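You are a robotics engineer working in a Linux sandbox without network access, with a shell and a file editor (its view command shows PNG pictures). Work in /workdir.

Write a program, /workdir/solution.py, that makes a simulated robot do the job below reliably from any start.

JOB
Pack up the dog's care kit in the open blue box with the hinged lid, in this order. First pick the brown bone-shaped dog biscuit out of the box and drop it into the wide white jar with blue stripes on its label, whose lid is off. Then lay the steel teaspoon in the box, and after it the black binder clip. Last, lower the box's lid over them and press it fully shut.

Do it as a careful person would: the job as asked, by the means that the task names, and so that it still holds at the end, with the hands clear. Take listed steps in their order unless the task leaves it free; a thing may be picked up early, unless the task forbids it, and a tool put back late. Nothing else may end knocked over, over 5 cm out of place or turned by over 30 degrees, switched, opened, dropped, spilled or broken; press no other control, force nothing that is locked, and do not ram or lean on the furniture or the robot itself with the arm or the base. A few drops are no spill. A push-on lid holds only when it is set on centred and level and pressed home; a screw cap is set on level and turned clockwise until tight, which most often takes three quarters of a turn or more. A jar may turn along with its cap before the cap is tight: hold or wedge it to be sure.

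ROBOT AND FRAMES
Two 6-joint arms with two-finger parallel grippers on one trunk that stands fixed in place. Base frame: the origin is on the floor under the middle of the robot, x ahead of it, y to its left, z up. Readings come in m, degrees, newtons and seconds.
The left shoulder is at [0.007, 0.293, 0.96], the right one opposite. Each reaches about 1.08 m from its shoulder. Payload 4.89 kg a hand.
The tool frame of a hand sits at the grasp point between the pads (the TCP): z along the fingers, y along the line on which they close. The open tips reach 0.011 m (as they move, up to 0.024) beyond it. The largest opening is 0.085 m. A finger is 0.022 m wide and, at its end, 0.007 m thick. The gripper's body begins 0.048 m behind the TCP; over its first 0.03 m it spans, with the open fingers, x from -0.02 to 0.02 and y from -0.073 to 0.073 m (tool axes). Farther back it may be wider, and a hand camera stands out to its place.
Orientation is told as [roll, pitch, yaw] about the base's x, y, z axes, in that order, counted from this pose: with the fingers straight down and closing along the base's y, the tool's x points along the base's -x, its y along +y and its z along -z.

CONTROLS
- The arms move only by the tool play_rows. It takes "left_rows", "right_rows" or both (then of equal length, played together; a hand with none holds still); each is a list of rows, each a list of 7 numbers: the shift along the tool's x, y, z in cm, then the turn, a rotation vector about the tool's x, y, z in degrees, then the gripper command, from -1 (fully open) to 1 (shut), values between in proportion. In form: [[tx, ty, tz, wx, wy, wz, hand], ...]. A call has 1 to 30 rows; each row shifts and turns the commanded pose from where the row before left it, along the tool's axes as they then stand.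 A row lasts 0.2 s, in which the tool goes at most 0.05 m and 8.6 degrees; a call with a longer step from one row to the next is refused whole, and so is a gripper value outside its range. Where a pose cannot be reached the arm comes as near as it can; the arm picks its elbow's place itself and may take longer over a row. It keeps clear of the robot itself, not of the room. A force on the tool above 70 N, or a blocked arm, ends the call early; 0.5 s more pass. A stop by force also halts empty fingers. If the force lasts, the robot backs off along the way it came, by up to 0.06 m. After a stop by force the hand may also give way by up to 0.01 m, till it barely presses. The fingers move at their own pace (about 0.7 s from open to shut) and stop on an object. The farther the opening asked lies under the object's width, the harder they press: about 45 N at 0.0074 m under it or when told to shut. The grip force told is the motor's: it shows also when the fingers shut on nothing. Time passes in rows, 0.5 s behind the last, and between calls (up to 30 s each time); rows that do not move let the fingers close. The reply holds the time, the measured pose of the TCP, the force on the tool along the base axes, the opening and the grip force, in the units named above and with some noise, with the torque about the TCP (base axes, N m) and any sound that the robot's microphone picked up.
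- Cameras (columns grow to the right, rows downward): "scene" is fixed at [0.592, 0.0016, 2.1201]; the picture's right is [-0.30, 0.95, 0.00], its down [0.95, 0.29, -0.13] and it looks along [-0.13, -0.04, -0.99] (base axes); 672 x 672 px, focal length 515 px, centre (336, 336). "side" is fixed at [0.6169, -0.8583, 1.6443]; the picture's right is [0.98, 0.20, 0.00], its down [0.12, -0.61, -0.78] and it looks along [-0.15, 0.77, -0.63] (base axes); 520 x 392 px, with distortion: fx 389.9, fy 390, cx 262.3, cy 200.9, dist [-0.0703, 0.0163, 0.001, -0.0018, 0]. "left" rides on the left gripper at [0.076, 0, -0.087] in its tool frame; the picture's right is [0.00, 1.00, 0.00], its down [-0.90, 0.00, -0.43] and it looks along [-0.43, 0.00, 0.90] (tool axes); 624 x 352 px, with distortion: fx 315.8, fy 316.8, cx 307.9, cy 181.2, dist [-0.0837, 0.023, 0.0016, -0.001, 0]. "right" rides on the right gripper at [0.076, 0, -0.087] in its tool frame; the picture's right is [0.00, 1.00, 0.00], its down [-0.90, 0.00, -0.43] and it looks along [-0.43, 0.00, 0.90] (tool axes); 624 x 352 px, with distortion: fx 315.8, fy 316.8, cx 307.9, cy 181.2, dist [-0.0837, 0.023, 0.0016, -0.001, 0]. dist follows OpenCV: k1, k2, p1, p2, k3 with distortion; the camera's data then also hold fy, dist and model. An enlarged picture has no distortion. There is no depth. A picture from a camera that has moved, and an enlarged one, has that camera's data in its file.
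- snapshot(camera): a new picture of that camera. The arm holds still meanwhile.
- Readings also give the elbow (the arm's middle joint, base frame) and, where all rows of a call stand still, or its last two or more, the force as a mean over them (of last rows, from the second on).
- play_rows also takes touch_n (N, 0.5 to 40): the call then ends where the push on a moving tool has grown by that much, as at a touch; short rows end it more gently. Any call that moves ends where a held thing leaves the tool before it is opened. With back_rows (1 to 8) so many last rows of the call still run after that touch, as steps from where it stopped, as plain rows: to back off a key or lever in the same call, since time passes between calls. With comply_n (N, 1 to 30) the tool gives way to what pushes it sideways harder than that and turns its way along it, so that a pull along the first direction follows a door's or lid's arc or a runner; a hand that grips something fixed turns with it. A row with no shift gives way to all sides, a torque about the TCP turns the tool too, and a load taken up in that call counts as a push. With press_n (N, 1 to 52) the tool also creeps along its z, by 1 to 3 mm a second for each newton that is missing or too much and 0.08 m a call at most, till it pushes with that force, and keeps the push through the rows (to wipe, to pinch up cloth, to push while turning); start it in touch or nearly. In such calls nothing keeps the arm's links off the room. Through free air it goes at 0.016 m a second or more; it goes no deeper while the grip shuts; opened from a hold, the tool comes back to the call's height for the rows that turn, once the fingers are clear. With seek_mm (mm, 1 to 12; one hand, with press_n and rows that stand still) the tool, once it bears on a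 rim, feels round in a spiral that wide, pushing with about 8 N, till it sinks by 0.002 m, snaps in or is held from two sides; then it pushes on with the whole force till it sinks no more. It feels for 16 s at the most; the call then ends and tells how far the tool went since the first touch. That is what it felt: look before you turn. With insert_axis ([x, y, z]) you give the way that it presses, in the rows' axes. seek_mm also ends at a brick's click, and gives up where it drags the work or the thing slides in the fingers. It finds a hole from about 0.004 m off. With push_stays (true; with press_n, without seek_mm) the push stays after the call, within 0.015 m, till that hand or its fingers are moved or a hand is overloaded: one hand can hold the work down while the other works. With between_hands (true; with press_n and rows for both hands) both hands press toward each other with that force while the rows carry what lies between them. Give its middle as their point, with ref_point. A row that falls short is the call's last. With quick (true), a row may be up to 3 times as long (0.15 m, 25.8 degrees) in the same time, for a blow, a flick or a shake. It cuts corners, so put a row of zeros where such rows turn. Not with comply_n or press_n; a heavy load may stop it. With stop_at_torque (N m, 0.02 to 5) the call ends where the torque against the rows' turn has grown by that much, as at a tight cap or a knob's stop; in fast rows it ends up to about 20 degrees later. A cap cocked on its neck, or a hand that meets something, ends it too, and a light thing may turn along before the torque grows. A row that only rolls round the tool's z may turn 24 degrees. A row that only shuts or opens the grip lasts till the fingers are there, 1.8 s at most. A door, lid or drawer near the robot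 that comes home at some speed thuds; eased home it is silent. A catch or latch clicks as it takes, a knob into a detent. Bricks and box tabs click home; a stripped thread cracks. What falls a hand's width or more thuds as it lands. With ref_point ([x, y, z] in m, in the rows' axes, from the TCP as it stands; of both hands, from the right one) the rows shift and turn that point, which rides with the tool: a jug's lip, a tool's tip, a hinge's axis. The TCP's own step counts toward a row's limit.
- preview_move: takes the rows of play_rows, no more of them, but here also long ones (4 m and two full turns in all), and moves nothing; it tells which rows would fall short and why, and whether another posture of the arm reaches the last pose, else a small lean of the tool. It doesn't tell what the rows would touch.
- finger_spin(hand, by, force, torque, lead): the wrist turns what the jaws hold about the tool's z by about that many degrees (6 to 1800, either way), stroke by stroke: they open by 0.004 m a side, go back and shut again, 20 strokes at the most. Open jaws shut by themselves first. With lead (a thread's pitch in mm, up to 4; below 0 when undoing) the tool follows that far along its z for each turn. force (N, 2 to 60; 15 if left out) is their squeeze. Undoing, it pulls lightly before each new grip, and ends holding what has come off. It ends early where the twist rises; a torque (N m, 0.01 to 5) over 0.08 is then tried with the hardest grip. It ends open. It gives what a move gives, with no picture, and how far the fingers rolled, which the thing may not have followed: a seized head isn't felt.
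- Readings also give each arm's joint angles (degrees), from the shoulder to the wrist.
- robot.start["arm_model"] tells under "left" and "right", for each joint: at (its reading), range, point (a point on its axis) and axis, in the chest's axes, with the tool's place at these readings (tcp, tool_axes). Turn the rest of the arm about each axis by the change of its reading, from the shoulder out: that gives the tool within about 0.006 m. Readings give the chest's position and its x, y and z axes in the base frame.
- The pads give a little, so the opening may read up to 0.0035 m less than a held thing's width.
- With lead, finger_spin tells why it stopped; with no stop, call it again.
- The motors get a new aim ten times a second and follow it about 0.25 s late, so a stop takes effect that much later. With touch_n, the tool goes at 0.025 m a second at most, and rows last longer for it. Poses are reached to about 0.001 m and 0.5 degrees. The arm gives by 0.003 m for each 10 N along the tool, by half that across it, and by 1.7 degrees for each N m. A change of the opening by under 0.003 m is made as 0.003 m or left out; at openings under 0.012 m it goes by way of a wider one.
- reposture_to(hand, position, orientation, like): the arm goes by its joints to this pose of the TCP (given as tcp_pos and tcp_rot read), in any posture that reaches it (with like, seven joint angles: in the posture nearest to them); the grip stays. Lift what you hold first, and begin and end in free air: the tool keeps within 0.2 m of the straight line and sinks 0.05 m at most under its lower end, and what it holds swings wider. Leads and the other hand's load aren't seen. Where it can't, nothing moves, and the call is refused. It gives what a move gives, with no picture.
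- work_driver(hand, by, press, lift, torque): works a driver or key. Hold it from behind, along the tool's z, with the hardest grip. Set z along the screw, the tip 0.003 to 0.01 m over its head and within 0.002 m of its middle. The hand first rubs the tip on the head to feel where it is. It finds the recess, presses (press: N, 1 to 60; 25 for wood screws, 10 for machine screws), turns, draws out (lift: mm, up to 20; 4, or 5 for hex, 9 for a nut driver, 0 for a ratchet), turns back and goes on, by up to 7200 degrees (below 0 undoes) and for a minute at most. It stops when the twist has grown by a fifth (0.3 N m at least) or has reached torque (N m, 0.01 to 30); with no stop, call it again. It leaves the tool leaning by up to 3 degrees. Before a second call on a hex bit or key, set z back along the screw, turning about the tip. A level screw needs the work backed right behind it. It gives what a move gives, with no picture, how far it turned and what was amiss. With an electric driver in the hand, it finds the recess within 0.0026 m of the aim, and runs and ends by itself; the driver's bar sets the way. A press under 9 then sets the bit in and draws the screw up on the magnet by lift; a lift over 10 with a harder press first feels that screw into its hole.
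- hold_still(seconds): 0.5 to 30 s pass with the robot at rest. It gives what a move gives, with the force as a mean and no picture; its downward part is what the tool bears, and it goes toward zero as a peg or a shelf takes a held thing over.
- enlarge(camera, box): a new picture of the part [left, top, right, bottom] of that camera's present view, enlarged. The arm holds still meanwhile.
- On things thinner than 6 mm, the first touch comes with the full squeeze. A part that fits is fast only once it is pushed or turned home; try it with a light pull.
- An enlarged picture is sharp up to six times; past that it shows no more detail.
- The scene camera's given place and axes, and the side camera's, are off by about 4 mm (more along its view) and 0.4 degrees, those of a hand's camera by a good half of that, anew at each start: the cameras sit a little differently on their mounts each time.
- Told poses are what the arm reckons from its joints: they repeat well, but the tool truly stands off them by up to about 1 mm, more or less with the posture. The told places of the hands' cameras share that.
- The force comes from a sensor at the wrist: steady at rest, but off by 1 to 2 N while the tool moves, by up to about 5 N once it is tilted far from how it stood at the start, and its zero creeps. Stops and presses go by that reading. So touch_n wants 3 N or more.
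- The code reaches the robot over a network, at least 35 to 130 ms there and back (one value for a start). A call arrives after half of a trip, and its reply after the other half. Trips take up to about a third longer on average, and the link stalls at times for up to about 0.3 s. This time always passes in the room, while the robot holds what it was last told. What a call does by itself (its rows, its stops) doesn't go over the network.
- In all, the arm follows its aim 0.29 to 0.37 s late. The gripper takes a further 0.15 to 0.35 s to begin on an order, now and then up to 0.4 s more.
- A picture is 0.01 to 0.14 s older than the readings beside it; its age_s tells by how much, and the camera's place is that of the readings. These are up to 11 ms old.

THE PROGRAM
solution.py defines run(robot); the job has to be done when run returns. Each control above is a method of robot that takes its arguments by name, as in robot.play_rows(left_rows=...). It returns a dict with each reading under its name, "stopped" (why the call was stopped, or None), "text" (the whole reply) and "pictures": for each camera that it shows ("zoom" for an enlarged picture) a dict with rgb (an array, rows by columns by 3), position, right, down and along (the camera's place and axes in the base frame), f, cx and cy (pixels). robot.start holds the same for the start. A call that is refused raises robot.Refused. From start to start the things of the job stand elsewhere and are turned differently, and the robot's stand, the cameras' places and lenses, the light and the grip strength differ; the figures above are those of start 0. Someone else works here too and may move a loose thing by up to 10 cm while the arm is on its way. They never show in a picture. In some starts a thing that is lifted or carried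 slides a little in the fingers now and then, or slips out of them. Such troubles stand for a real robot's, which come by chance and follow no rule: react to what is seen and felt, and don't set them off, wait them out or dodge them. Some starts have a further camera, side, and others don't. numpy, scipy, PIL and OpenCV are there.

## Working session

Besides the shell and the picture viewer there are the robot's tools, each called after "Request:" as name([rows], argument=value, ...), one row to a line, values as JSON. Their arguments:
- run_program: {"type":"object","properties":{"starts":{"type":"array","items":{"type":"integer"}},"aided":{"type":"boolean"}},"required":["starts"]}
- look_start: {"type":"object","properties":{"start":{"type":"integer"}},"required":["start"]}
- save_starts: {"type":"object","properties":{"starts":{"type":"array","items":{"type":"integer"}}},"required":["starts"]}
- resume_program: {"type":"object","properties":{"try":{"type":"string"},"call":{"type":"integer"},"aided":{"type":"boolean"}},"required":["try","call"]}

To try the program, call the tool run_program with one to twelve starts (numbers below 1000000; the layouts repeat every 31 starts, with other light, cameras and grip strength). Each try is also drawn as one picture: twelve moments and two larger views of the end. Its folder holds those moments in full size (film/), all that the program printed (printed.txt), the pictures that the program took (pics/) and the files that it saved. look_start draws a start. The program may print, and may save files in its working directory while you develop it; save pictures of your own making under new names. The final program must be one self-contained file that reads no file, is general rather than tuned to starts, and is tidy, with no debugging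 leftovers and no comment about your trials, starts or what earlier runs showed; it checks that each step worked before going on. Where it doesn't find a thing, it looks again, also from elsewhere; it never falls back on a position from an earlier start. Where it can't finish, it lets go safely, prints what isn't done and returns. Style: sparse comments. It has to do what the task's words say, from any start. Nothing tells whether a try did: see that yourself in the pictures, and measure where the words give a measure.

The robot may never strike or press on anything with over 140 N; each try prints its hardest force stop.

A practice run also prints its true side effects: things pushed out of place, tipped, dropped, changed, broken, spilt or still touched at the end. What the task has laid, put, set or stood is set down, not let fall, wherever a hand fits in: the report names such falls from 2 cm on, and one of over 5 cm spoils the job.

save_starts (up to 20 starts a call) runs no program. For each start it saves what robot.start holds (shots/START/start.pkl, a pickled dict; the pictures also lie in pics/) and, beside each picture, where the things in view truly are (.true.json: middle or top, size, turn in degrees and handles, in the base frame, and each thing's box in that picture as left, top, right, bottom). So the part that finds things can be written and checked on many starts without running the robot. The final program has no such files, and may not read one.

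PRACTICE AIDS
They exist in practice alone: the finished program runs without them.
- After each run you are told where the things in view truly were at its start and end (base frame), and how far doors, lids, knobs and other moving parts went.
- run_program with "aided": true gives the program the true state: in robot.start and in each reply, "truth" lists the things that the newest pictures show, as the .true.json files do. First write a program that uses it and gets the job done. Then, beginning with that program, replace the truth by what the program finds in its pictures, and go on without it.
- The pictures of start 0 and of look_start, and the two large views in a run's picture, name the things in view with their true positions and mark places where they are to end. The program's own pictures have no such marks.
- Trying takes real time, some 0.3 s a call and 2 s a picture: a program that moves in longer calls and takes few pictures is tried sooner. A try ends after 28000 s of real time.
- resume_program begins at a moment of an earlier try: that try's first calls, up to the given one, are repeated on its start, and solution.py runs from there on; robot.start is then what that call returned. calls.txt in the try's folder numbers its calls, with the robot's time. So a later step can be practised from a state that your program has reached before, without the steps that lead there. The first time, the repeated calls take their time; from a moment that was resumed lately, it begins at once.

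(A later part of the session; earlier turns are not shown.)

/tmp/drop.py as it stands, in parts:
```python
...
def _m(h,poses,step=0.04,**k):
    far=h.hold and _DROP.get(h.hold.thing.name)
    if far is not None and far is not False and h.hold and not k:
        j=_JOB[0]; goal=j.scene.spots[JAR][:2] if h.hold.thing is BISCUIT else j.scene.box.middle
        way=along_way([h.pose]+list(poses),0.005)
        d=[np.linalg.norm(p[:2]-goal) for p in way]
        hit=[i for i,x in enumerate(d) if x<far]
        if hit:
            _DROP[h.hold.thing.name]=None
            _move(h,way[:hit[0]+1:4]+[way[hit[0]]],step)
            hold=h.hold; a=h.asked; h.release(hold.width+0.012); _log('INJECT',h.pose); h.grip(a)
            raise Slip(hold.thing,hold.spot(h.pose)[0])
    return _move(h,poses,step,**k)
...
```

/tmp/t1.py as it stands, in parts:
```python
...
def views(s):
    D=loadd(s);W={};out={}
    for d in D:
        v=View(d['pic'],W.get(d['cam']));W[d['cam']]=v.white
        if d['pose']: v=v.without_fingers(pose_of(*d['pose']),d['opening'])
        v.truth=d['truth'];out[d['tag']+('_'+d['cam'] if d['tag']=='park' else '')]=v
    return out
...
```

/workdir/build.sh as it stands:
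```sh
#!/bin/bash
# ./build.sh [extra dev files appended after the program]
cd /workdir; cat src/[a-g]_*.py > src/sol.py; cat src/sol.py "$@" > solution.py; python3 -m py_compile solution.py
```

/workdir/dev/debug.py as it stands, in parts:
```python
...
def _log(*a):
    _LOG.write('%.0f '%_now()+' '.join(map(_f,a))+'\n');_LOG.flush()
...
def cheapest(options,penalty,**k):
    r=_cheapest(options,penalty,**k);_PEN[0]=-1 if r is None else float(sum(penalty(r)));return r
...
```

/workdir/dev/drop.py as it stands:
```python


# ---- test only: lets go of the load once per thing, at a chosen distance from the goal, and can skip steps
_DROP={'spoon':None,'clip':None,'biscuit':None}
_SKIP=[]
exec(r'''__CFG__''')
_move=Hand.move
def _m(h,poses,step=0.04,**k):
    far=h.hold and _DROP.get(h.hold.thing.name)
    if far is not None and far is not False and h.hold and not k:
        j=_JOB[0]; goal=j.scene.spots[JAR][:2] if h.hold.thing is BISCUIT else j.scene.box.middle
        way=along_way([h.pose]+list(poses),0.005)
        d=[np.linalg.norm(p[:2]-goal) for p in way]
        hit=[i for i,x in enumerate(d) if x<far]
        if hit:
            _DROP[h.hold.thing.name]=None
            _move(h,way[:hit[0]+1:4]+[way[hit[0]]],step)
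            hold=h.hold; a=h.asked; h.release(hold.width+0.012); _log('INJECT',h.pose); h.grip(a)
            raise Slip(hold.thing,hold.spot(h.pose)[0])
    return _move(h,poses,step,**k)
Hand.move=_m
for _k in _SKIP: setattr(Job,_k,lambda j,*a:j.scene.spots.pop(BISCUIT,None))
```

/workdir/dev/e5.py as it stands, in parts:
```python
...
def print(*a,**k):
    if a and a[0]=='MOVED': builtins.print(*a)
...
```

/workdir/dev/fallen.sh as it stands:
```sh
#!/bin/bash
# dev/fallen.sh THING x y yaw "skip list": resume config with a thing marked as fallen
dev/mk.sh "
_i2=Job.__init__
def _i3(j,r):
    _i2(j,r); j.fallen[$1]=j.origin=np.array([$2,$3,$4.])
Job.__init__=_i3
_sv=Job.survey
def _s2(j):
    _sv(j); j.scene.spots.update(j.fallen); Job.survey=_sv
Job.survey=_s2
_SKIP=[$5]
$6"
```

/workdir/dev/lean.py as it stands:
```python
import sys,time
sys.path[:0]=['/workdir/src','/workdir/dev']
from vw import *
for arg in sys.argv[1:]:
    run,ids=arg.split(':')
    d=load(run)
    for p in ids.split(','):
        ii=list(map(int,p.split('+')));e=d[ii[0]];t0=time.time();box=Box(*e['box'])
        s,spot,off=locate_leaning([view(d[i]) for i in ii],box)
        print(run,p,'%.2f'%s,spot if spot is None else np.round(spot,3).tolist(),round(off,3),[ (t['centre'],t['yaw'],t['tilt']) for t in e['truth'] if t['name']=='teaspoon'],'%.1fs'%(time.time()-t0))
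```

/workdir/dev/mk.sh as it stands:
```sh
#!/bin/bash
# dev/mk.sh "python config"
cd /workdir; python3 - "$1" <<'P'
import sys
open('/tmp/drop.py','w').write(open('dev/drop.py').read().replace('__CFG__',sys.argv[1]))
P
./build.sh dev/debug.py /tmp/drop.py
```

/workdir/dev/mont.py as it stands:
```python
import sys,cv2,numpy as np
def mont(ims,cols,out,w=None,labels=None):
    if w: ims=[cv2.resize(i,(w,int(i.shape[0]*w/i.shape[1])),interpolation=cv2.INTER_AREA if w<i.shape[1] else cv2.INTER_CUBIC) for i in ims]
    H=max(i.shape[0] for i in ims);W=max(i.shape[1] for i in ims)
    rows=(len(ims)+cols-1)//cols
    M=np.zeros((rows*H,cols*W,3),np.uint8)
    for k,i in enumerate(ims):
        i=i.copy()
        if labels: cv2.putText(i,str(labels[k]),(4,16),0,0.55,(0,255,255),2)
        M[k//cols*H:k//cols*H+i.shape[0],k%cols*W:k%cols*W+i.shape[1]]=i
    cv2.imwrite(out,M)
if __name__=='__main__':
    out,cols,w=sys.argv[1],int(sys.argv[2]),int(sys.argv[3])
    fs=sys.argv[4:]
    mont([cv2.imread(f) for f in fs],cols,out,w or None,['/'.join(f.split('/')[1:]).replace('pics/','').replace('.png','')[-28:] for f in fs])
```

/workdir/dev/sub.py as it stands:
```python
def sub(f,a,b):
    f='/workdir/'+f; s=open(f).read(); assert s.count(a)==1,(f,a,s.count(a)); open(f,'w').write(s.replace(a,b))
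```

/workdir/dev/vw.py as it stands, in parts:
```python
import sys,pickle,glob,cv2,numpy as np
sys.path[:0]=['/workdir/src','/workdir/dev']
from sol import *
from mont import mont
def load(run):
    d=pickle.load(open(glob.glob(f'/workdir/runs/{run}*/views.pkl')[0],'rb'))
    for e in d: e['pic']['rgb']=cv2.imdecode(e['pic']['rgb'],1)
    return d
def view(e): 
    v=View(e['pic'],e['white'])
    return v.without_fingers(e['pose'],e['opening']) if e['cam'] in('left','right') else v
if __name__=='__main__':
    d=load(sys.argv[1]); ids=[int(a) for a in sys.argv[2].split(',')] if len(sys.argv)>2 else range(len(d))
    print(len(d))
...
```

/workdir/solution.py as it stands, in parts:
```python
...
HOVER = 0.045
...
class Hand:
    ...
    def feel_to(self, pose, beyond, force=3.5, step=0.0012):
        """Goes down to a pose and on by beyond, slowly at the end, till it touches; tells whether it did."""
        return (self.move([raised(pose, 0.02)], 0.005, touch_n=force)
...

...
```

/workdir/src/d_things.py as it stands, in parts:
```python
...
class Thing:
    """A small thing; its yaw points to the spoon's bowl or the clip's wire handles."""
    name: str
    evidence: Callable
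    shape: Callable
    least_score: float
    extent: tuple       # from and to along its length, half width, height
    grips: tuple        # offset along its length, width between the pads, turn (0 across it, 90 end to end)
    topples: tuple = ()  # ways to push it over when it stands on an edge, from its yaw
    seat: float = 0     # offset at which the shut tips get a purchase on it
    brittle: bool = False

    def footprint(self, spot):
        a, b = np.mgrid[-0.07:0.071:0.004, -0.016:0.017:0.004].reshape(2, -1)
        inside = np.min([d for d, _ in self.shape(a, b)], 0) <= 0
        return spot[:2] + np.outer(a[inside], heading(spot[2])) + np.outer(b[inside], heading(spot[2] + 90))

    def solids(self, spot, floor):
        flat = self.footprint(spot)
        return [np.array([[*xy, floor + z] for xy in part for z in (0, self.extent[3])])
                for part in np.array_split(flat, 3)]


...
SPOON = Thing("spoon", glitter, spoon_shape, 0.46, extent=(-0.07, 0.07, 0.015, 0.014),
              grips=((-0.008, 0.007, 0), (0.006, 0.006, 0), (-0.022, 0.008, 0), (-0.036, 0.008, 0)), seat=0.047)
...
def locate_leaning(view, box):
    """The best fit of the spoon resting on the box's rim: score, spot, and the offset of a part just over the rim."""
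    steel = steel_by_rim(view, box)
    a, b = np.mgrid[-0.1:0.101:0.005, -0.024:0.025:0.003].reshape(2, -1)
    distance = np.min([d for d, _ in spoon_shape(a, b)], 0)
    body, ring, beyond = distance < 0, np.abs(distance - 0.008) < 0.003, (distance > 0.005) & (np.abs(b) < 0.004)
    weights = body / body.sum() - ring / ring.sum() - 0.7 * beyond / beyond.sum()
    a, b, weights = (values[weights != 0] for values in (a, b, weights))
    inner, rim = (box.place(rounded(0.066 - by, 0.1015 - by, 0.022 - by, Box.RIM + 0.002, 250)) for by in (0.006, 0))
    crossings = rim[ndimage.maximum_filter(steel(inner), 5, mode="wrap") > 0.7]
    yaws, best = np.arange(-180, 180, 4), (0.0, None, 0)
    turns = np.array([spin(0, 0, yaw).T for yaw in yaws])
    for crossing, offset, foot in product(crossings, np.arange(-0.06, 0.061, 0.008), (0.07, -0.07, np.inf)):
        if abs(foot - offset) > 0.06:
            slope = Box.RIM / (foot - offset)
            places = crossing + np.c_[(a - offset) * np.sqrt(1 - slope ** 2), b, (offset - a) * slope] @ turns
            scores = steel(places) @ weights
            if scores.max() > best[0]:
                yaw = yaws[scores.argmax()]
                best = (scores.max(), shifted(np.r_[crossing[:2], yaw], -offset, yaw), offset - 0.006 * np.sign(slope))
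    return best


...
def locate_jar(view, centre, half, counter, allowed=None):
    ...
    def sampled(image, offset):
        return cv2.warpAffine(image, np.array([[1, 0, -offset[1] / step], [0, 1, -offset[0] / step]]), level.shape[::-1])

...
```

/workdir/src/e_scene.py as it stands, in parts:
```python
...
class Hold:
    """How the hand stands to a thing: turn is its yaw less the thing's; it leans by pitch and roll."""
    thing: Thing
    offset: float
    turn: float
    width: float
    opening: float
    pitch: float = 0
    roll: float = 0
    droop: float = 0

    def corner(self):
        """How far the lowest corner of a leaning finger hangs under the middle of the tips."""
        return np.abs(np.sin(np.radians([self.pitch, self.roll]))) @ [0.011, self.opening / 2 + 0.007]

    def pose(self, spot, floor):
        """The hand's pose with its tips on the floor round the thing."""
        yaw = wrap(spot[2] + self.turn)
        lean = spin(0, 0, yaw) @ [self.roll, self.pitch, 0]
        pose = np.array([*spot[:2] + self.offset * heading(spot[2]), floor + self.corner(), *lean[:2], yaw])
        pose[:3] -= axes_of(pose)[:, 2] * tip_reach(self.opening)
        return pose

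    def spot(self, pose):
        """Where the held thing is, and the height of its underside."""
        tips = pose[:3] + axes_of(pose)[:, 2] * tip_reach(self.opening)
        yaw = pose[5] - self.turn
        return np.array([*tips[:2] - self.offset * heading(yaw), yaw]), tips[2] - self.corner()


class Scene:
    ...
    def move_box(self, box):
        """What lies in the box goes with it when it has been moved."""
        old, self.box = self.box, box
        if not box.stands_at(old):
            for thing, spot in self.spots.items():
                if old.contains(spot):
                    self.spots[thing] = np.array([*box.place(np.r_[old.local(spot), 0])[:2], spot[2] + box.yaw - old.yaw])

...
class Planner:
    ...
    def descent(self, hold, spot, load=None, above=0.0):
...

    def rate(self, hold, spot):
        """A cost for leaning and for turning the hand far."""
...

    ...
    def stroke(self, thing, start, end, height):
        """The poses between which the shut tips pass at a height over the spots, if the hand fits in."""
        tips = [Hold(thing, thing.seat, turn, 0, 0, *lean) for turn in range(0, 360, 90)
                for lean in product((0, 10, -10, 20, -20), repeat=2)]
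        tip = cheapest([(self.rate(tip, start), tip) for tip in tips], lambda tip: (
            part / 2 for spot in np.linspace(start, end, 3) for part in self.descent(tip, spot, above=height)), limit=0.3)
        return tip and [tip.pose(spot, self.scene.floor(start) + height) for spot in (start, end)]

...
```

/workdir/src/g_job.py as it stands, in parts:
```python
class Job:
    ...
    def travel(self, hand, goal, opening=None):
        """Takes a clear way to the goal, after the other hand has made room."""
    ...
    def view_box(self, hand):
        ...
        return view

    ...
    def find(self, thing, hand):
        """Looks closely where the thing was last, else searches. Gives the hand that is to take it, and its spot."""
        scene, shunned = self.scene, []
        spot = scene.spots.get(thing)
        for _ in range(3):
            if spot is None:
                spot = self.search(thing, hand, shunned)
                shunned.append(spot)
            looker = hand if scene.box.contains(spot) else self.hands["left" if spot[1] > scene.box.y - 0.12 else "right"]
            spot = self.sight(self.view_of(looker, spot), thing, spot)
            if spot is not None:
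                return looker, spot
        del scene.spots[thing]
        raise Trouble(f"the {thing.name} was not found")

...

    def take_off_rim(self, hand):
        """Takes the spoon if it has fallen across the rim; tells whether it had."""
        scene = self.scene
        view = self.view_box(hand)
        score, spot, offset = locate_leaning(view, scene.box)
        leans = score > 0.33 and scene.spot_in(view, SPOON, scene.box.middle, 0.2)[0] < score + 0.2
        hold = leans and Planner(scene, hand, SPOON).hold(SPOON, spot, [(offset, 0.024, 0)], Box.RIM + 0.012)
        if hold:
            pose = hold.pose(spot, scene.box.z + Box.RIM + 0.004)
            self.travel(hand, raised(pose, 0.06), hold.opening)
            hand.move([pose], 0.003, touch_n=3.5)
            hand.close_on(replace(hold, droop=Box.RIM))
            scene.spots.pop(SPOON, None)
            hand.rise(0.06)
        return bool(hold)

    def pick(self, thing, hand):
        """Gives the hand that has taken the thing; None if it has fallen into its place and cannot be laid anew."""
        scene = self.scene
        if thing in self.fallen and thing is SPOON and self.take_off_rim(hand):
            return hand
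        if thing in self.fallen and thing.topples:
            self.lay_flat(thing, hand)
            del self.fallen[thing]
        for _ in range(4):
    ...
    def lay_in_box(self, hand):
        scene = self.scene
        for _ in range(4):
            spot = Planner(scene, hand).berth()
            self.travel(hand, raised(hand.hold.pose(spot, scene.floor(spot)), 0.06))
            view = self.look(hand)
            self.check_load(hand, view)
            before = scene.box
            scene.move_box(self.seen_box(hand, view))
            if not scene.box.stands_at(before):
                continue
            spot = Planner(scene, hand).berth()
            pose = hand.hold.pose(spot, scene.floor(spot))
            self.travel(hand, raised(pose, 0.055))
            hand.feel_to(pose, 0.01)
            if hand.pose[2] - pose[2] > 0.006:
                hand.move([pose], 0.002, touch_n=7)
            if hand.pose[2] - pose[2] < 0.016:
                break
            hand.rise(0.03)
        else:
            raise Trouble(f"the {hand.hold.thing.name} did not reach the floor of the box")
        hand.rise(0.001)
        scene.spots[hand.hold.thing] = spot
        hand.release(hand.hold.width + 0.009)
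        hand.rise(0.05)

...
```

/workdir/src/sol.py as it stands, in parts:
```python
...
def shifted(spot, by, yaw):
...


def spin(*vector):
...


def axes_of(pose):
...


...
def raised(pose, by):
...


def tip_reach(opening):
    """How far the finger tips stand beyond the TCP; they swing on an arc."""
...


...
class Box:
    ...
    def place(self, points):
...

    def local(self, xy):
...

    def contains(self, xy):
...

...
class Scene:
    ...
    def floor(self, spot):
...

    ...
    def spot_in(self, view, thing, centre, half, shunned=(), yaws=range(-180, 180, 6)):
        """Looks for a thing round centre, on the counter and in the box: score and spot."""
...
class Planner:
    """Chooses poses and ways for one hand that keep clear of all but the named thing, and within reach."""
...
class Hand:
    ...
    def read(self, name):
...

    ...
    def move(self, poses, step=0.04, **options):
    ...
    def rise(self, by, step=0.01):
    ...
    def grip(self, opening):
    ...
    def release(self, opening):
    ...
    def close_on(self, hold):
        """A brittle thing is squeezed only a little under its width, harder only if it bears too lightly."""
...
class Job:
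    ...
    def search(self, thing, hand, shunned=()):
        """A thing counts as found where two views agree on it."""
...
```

```bash
cd /workdir && python3 - <<'P'
import sys; sys.path.insert(0,'dev')
from sub import sub
s=open('src/g_job.py').read()
i=s.index('    def take_off_rim');j=s.index('    def pick(self')
s=s[:i]+'''    def take_off_rim(self, hand):
        """Takes the spoon near its middle if it has fallen across the rim; tells whether it did."""
        scene, view = self.scene, self.view_box(hand)
        score, middle, along = locate_leaning(view, scene.box)
        if score < 0.33 or scene.spot_in(view, SPOON, scene.box.middle, 0.2)[0] > score + 0.25:
            return False
        planner, yaw = Planner(scene, hand, SPOON), np.degrees(np.arctan2(along[1], along[0]))
        for under, offset in product((0.01, 0.005), (0, -0.012, 0.012, -0.024, 0.024, -0.036)):
            point = middle + offset * along
            spot = shifted(np.r_[point[:2], yaw], -offset, yaw)
            above = max(point[2] - under - scene.floor(spot), 0.003)
            hold = planner.hold(SPOON, spot, [(offset, 0.016, 0)], above)
            if hold:
                pose = hold.pose(spot, scene.floor(spot) + above)
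                self.travel(hand, raised(pose, 0.06), hold.opening)
                hand.move([pose], 0.003, touch_n=3.5)
                hand.close_on(replace(hold, droop=above + 0.005))
                scene.spots.pop(SPOON, None)
                hand.rise(0.065)
                return True
        return False

'''+s[j:]
open('src/g_job.py','w').write(s)
sub('src/d_things.py','''"""The best fit of the spoon resting on the box's rim: score, spot, and the offset of a part just over the rim."""''','''"""The best fit of the spoon resting on the box's rim: score, its middle, and its direction in space."""''')
sub('src/d_things.py','(0.0, None, 0)','(0.0, None, None)')
sub('src/d_things.py','''            places = crossing + np.c_[(a - offset) * np.sqrt(1 - slope ** 2), b, (offset - a) * slope] @ turns
            scores = steel(places) @ weights
            if scores.max() > best[0]:
                yaw = yaws[scores.argmax()]
                best = (scores.max(), shifted(np.r_[crossing[:2], yaw], -offset, yaw), offset - 0.006 * np.sign(slope))
''','''            along = np.array([np.sqrt(1 - slope ** 2), 0, -slope])
            scores = steel(crossing + (np.outer(a - offset, along) + np.outer(b, [0, 1, 0])) @ turns) @ weights
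            if scores.max() > best[0]:
                along = along @ turns[scores.argmax()]
                best = (scores.max(), crossing - offset * along, along)
''')
sub('src/d_things.py','''    yaws, best = np.arange(-180, 180, 4), (0.0, None, None)
    turns = np.array([spin(0, 0, yaw).T for yaw in yaws])
''','''    turns, best = np.array([spin(0, 0, yaw) for yaw in range(0, 360, 4)]), (0.0, None, None)
''')
sub('dev/drop.py',"h.release(hold.width+0.012); _log('INJECT',h.pose); h.grip(a)","h.release(hold.width+0.012); _log('INJECT',h.pose)")
sub('dev/drop.py',"if x<far]","if x<far and way[i][2]>0.958]")
P
./build.sh; sed -i 's/round(off,3)/off if off is None else np.round(off,2).tolist()/; s/\[view(d\[i\]) for i in ii\]/view(e)/' dev/lean.py;  python3 dev/lean.py 032_start75:22 026_start63:14 026_start65:14 033_start73:17,19,33 | cut -c1-170; grep -h -A1 "locate_leaning > (\." runs/033_start{75,78,79,80,84}/log.txt | cut -c1-120; dev/fallen.sh SPOON 0.62 0.01 0 "'move_biscuit','shut_lid'" "
_pk2=Job.pack
Job.pack=lambda j,*t: _pk2(j,*t) if len(t)==1 else None"; grep -E " 10[5-9]\.[0-9] s" runs/033_start73/calls.txt; grep -E " 14[2-5]\.[0-9] s" runs/032_start75/calls.txt
```

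```text
032_start75 22 0.44 [0.57, 0.057, 0.958] [0.5, -0.64, -0.58] [([0.575, 0.058, 0.955], -58.0, 32)] 3.0s
026_start63 14 0.66 [0.554, 0.011, 0.957] [0.14, -0.8, -0.58] [([0.552, 0.013, 0.957], -85.0, 33)] 0.6s
026_start65 14 0.60 [0.597, 0.129, 0.951] [0.39, 0.79, -0.48] [([0.599, 0.127, 0.951], 64.0, 32)] 0.8s
033_start73 17 0.43 [0.629, 0.002, 0.96] [1.0, 0.0, 0.0] [([0.625, 0.005, 0.944], 0.0, 17)] 1.6s
033_start73 19 0.41 [0.614, 0.003, 0.96] [1.0, -0.07, 0.0] [([0.615, 0.004, 0.944], -5.0, 20)] 2.1s
033_start73 33 0.46 [0.62, 0.002, 0.94] [0.94, -0.07, 0.33] [([0.615, 0.004, 0.944], -5.0, 20)] 1.3s
93 locate_leaning > (.5414,[.5791 .0395 -60],-.0260)
93 spot_in v14 spoon [.6168 -.0444] .2000 > (.4676,[.5818 .0536 -70]) [2s]
--
96 locate_leaning > (.5991,[.5403 -.0302 -80],-.0500)
96 spot_in v14 spoon [.5727 -.0885] .2000 > (.5703,[.5427 -.0215 -88]) [2s]
--
94 locate_leaning > (.4464,[.5765 .0573 -100],-.0040) [2s]
94 spot_in v14 spoon [.6193 -.0406] .2000 > (.4898,[.5863 .1064 82]) [2s]
--
126 locate_leaning > (.6710,[.5945 .0080 -72],-.0580)
126 spot_in v20 spoon [.6212 -.0441] .2000 > (.7019,[.5982 .0129 -80]) [3s]
57 105.3 s play_rows
58 106.9 s play_rows
59 107.0 s snapshot
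60 107.2 s snapshot
87 143.5 s play_rows
88 143.6 s snapshot
89 143.7 s snapshot
90 145.9 s play_rows
```

```bash
cd /workdir && python3 - <<'P'
import sys; sys.path.insert(0,'dev')
from sub import sub
sub('src/d_things.py','(0.07, -0.07, np.inf)','(0.07, -0.07)')
sub('src/g_job.py','product((0.01, 0.005), (0,','product((0.012, 0.005), (0,')
P
dev/fallen.sh SPOON 0.62 0.01 0 "'move_biscuit','shut_lid'" "
_pk2=Job.pack
Job.pack=lambda j,*t: _pk2(j,*t) if len(t)==1 else None"
```

```text
(no output)
```

Request:
resume_program(try="033_start73", call=58, aided=true)

```text
start 73: the program ran to its end; ended at 163 s after 27 calls; force stops 0; side effects: teaspoon was dropped, not set down; teaspoon was let fall 9 cm into its place; picture: runs/034_start73/film.png
truly, at the start (base frame, m): dog biscuit middle [0.62, 0.01, 0.925], turned 0.0 degrees; chew jar middle [0.601, -0.219, 0.966], turned -116.0 degrees; teaspoon middle [0.507, 0.052, 0.922], turned -78.0 degrees; lunch box top [0.62, 0.01, 0.919], turned -90.0 degrees; bag clip middle [0.553, 0.286, 0.923], turned -47.0 degrees; lunch box lid middle [0.732, 0.01, 1.025], turned to 105.0 degrees (shut 0.0, open 105.0); lunch box middle [0.62, 0.01, 0.936], turned -90.0 degrees
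truly, at the end (base frame, m): dog biscuit middle [0.603, -0.22, 0.925], turned 1.0 degrees; chew jar middle [0.601, -0.219, 0.966], turned -116.0 degrees; teaspoon middle [0.605, 0.003, 0.926], turned 110.0 degrees; lunch box top [0.62, 0.01, 0.919], turned -90.0 degrees; bag clip middle [0.553, 0.286, 0.923], turned -47.0 degrees; lunch box lid middle [0.732, 0.01, 1.025], turned to 105.0 degrees (shut 0.0, open 105.0)
truly, parts that move: lunch box lid turns from 0 (shut) to 105 (open) degrees: 105 at the start, 105 to 105 on the way, 105 at the end; pill drawer slides from 0 (shut) to 410 (open) mm: 0 at the start, 0 to 0 on the way, 0 at the end
Done: the biscuit is in the jar, the spoon and the clip are in the box, and its lid is shut.
```

Request:
resume_program(try="032_start75", call=87, aided=true)

```text
start 75: the program ran to its end; ended at 196 s after 27 calls; force stops 0; side effects: none; picture: runs/035_start75/film.png
truly, at the start (base frame, m): dog biscuit middle [0.62, -0.04, 0.925], turned 0.0 degrees; chew jar middle [0.617, -0.462, 0.966], turned -44.0 degrees; teaspoon middle [0.541, 0.195, 0.922], turned -17.0 degrees; lunch box top [0.62, -0.04, 0.919], turned -90.0 degrees; bag clip middle [0.56, 0.333, 0.923], turned 121.0 degrees; lunch box lid middle [0.732, -0.04, 1.025], turned to 105.0 degrees (shut 0.0, open 105.0); lunch box middle [0.62, -0.04, 0.936], turned -90.0 degrees
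truly, at the end (base frame, m): dog biscuit middle [0.607, -0.467, 0.925], turned 84.0 degrees; chew jar middle [0.617, -0.462, 0.966], turned -44.0 degrees; teaspoon middle [0.612, -0.048, 0.926], turned -67.0 degrees; lunch box top [0.62, -0.044, 0.919], turned -88.0 degrees; bag clip middle [0.56, 0.333, 0.923], turned 121.0 degrees; lunch box lid middle [0.732, -0.04, 1.025], turned to 105.0 degrees (shut 0.0, open 105.0)
truly, parts that move: lunch box lid turns from 0 (shut) to 105 (open) degrees: 105 at the start, 105 to 105 on the way, 105 at the end; pill drawer slides from 0 (shut) to 410 (open) mm: 0 at the start, 0 to 0 on the way, 0 at the end
Done: the biscuit is in the jar, the spoon and the clip are in the box, and its lid is shut.
```

```bash
cd /workdir && f(){ grep -vE 'route|vantage|fit_box|grip .0520|right' $1/log.txt | cut -c1-125; }; for r in runs/034* runs/035*; do f $r | grep -A19 -m1 locate_leaning| grep -v "move > False"; echo; done
```

```text
117 locate_leaning > (.5022,[.6294 .0025 .9385],[.9437 0 .3308])
117 spot_in v2 spoon [.6200 .0065] .2000 > (.6249,[.6400 .0025 0]) [3s]
117 hold > Hold(off 0.000 t0 op 0.033 p0 r0) pen 0.00
123 grip .0330 > None L [.6245 .0054 1.0575 -0 -0 0] op .0331 .1000 Fz -.7000
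131 grip 0 > None L [.6293 .0023 .9501 -0 -0 0] op .0060 43 Fz -.1000
134 take_off_rim L > True [4s]
134 pick spoon L > L Box(0.6200 0.0065 0.9133 -0.0 103.9) [4s]
134 berth > [.6080 .0065 90] pen 0.00
138 LOOK 4 left S(0.607 0.001 0.996 93.0 26)
138 check_load L v4 > None Hold(off 0.000 t0 op 0.006 p0 r0)
138 berth > [.6102 .0079 90] pen 0.00
147 move > True L [.6107 .0081 .9434 -0 -0 90] op .0028 39 Fz .3000
150 grip .0250 > None L [.6106 .0078 .9443 -0 -0 90] op .0248 0 Fz -.1000

153 locate_leaning > (.4521,[.5711 .0566 .9528],[.4551 -.6747 -.5811])
153 spot_in v2 spoon [.6169 -.0420] .2000 > (.4660,[.5639 .1050 112]) [3s]
153 hold > None pen -1.00
153 hold > Hold(off -0.012 t0 op 0.033 p-26 r-7) pen 0.16
158 grip .0330 > None L [.6213 -.0407 1.0535 -0 0 0] op .0333 .1000 Fz .1000
167 grip 0 > None L [.5633 .0744 .9759 -26 -9 -56] op .0075 22 Fz .3000
170 take_off_rim L > True [4s]
170 pick spoon L > L Box(0.6169 -0.0420 0.9101 -0.1 103.9) [4s]
170 berth > [.5989 -.0419 270] pen 0.01
173 LOOK 4 left S(0.599 -0.045 0.981 -94.0 31) X(0.619 -0.044 0.937 -88.0 0)
173 check_load L v4 > None Hold(off -0.012 t0 op 0.007 p-26 r-7)
173 berth > [.6002 -.0463 274] pen 0.01
180 move > True L [.6026 -.0234 .9464 -27 5 -86] op .0027 17 Fz 1
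```

```bash
cd /workdir && python3 - <<'P'
import glob,re
n=0
for f in sorted(glob.glob('runs/*/log.txt')):
    L=open(f).read().split('\n')
    for i,l in enumerate(L):
        if re.search(r'move RAISED the \w+ slipped',l) and not any('INJECT' in x for x in L[max(0,i-3):i+1]):
            prev=[x for x in L[:i] if ' move > ' in x][-1]
            nxt=[x for x in L[i:] if 'LOOK' in x][0]
            print(f[5:17],l.split()[4],'|',re.search(r'\[.*?\]',prev).group(0),'|',nxt.split(' ',4)[-1][:40])
P
```

```text
011_start32/ clip | [.6015 .2612 .9396 0 -0 -10] | B(0.480 -0.344 0.925 2.0 0) J(0.481 -0.3
013_start32/ spoon | [.6532 .1182 .9655 -0 0 -81] | S(0.652 0.128 0.922 -80.0 5)
013_start32/ spoon | [.5554 -.0822 .9618 -0 0 -90] | S(0.560 -0.123 0.939 -27.0 167)
014_start33/ spoon | [.6908 .1770 .9654 0 0 -10] | S(0.622 0.168 0.922 134.0 18)
017_start48/ spoon | [.5077 .2530 .9407 -0 0 -79] | S(0.501 0.253 0.922 -81.0 5)
017_start50/ spoon | [.5088 .1176 .9657 0 0 16] | S(0.479 0.083 0.922 20.0 13)
017_start50/ clip | [.6191 .3513 .9646 0 0 -13] | C(0.632 0.258 0.940 -94.0 97)
019_start32/ biscuit | [.5733 -.0910 .9437 -0 -0 -0] | B(0.570 -0.091 0.925 -1.0 0)
019_start32/ spoon | [.6439 .1011 .9656 -0 -0 -82] | S(0.607 0.134 0.922 -90.0 18)
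019_start58/ spoon | [.6521 .2146 .9656 0 -0 57] | S(0.633 0.173 0.922 64.0 5)
019_start59/ spoon | [.5711 .1104 .9660 -0 0 51] | S(0.642 0.107 0.923 -90.0 176)
025_start57/ spoon | [.4859 .0408 .9420 -16 3 78] | S(0.484 -0.007 0.922 -96.0 18)
025_start57/ spoon | [.4931 .0391 .9418 -16 2 81] | S(0.489 -0.007 0.922 -95.0 13)
026_start63/ spoon | [.6513 .1169 .9645 0 -0 -81] | S(0.552 0.013 0.957 -85.0 33)
031_start67/ spoon | [.6463 .1936 .9393 -0 0 -39] | S(0.646 0.191 0.922 -38.0 18)
031_start73/ spoon | [.5010 .0700 .9674 -15 -4 -76] | S(0.498 0.075 0.922 -88.0 13)
033_start84/ spoon | [.6164 .0182 .9637 -0 -0 -89] | S(0.615 -0.042 0.926 -90.0 13)
```

```bash
cd /workdir && python3 - <<'P'
import sys,glob
sys.path[:0]=['src','dev']
from vw import *
import pickle
out={'spoon':[],'clip':[]}
for f in sorted(glob.glob('runs/0{17,19,20,31}*'.replace('{17,19,20,31}','[123][7901]')+'/views.pkl')):
    d=pickle.load(open(f,'rb'))
    for e in d:
        if e['cam']=='left' and e['held'] and e['held'][0] in out:
            n={'spoon':'teaspoon','clip':'bag clip'}[e['held'][0]]
            t=[t for t in e['truth'] if t['name']==n]
            if t:
                t=t[0];tips=e['pose'][:3]+axes_of(e['pose'])[:,2]*tip_reach(e['opening'])
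                out[e['held'][0]].append('%d/%d'%(t['tilt'],1000*(t['foot_top_z'][0]-tips[2])))
for k,v in out.items(): print(k,' '.join(v))
P
```

```text
Traceback (most recent call last):
  File "<stdin>", line 9, in <module>
KeyError: 'held'
```

```bash
cd /workdir && python3 - <<'P'
import sys,glob
sys.path[:0]=['src','dev']
from vw import *
import pickle
out={'spoon':[],'clip':[]}
for f in sorted(sum((glob.glob(f'runs/{r}*/views.pkl') for r in('017','019','020','031')),[])):
    d=pickle.load(open(f,'rb'))
    for e in d:
        if e['cam']=='left' and e.get('held') and e['held'][0] in out:
            n={'spoon':'teaspoon','clip':'bag clip'}[e['held'][0]]
            t=[t for t in e['truth'] if t['name']==n]
            if t:
                t=t[0];tips=e['pose'][:3]+axes_of(e['pose'])[:,2]*tip_reach(e['opening'])
                out[e['held'][0]].append('%d/%d'%(t['tilt'],1000*(t['foot_top_z'][0]-tips[2])))
for k,v in out.items(): print(k,' '.join(v))
P
```

```text
spoon 10/-4 1/-1 1/-2 11/-3 0/-1 17/-5 6/-3 13/-7 1/-1 2/-2 1/-1 0/-1 21/-6 3/-2 1/-2 3/-2 174/-9 8/-6 4/-3 14/-4 1/-3 11/-4 0/-1 1/-2 2/-3 18/-6 2/0 24/-5 0/0 2/-1 5/-2 16/-4 5/-2 3/-1 80/-13 3/-1
clip 0/-3 0/0 1/-1 1/-5 1/-1 0/-1 0/-3 97/-3 0/-1 0/-2 0/-1 0/-1 0/0 0/-2 0/-2 1/-4 0/0 0/-1 0/-1 0/-1 0/-2 0/-1 4/-11 0/0 1/-6 0/-8 0/-1 0/-4 0/0 0/0 0/-3 0/0 0/0 0/0 0/-1 0/0 0/-1 0/-1 0/-2 0/-1 0/-2
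```

```bash
cd /workdir && python3 - <<'P'
import sys; sys.path.insert(0,'dev')
from sub import sub
sub('src/g_job.py','self.travel(hand, raised(hand.hold.pose(spot, scene.floor(spot)), 0.06))','self.travel(hand, raised(hand.hold.pose(spot, scene.floor(spot)), HOVER + hand.hold.droop / 3))')
sub('src/g_job.py','''            self.travel(hand, raised(pose, 0.055))
            hand.feel_to(pose, 0.01)''','''            self.travel(hand, np.r_[pose[:2], hand.pose[2], pose[3:]])
            hand.feel_to(pose, 0.01)''')
P
./build.sh; awk 'length>120{print FILENAME":"FNR": "length}' src/[a-g]_*.py; python3 -m pyflakes solution.py 2>&1 | head; python3 - <<'P'
import re,ast
s=open('/workdir/solution.py').read()
t=ast.parse(s)
names=set()
for n in ast.walk(t):
    if isinstance(n,(ast.FunctionDef,ast.ClassDef)): names.add(n.name)
    if isinstance(n,ast.Name) and isinstance(n.ctx,ast.Store): names.add(n.id)
    if isinstance(n,ast.alias): names.add(n.asname or n.name)
    if isinstance(n,ast.Attribute) and isinstance(n.ctx,ast.Store): names.add(n.attr)
print([n for n in names if len(re.findall(r'\b'+n+r'\b',s))<2])
P
wc solution.py
```

```text
src/d_things.py:183: 121
src/e_scene.py:71: 122
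src/e_scene.py:205: 122
src/g_job.py:121: 122
python3.13: No module named pyflakes
[]
 1291  7005 61251 solution.py
```

```bash
cd /workdir && python3 - <<'P'
import sys; sys.path.insert(0,'dev')
from sub import sub
sub('src/g_job.py','HOVER + hand.hold.droop / 3))','HOVER + hand.hold.droop))')
sub('src/d_things.py','''        return cv2.warpAffine(image, np.array([[1, 0, -offset[1] / step], [0, 1, -offset[0] / step]]), level.shape[::-1])''',
'''        return cv2.warpAffine(image, np.c_[np.eye(2), -offset[::-1] / step], level.shape[::-1])''')
sub('src/e_scene.py','''                    self.spots[thing] = np.array([*box.place(np.r_[old.local(spot), 0])[:2], spot[2] + box.yaw - old.yaw])''',
'''                    self.spots[thing] = np.r_[box.place(np.r_[old.local(spot), 0])[:2], spot[2] + box.yaw - old.yaw]''')
sub('src/e_scene.py','''        tip = cheapest([(self.rate(tip, start), tip) for tip in tips], lambda tip: (
            part / 2 for spot in np.linspace(start, end, 3) for part in self.descent(tip, spot, above=height)), limit=0.3)''',
'''        tip = cheapest([(self.rate(tip, start), tip) for tip in tips], limit=0.3, penalty=lambda tip: (
            part / 2 for spot in np.linspace(start, end, 3) for part in self.descent(tip, spot, above=height)))''')
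sub('src/g_job.py','''            looker = hand if scene.box.contains(spot) else self.hands["left" if spot[1] > scene.box.y - 0.12 else "right"]
''','''            nearer = self.hands["left" if spot[1] > scene.box.y - 0.12 else "right"]
            looker = hand if scene.box.contains(spot) else nearer
''')
sub('src/d_things.py','''    extent: tuple       # from and to along its length, half width, height
    grips: tuple        # offset along its length, width between the pads, turn (0 across it, 90 end to end)
    topples: tuple = ()  # ways to push it over when it stands on an edge, from its yaw
    seat: float = 0     # offset at which the shut tips get a purchase on it
''','''    extent: tuple        # from and to along its length, half width, height
    grips: tuple         # offset along its length, width between the pads, turn (0 across it, 90 end to end)
    topples: tuple = ()  # ways to push it over when it stands on an edge, from its yaw
    seat: float = 0      # offset at which the shut tips get a purchase on it
''')
sub('src/e_scene.py','''    """How the hand stands to a thing: turn is its yaw less the thing's; it leans by pitch and roll."""''',
'''    """How the hand stands to a thing: turn is its yaw less the thing's, and the thing hangs by droop under the tips."""''')
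P
./build.sh; awk 'length>120{print FILENAME":"FNR": "length}' src/[a-g]_*.py; ./build.sh dev/debug.py
```

```text
(no output)
```

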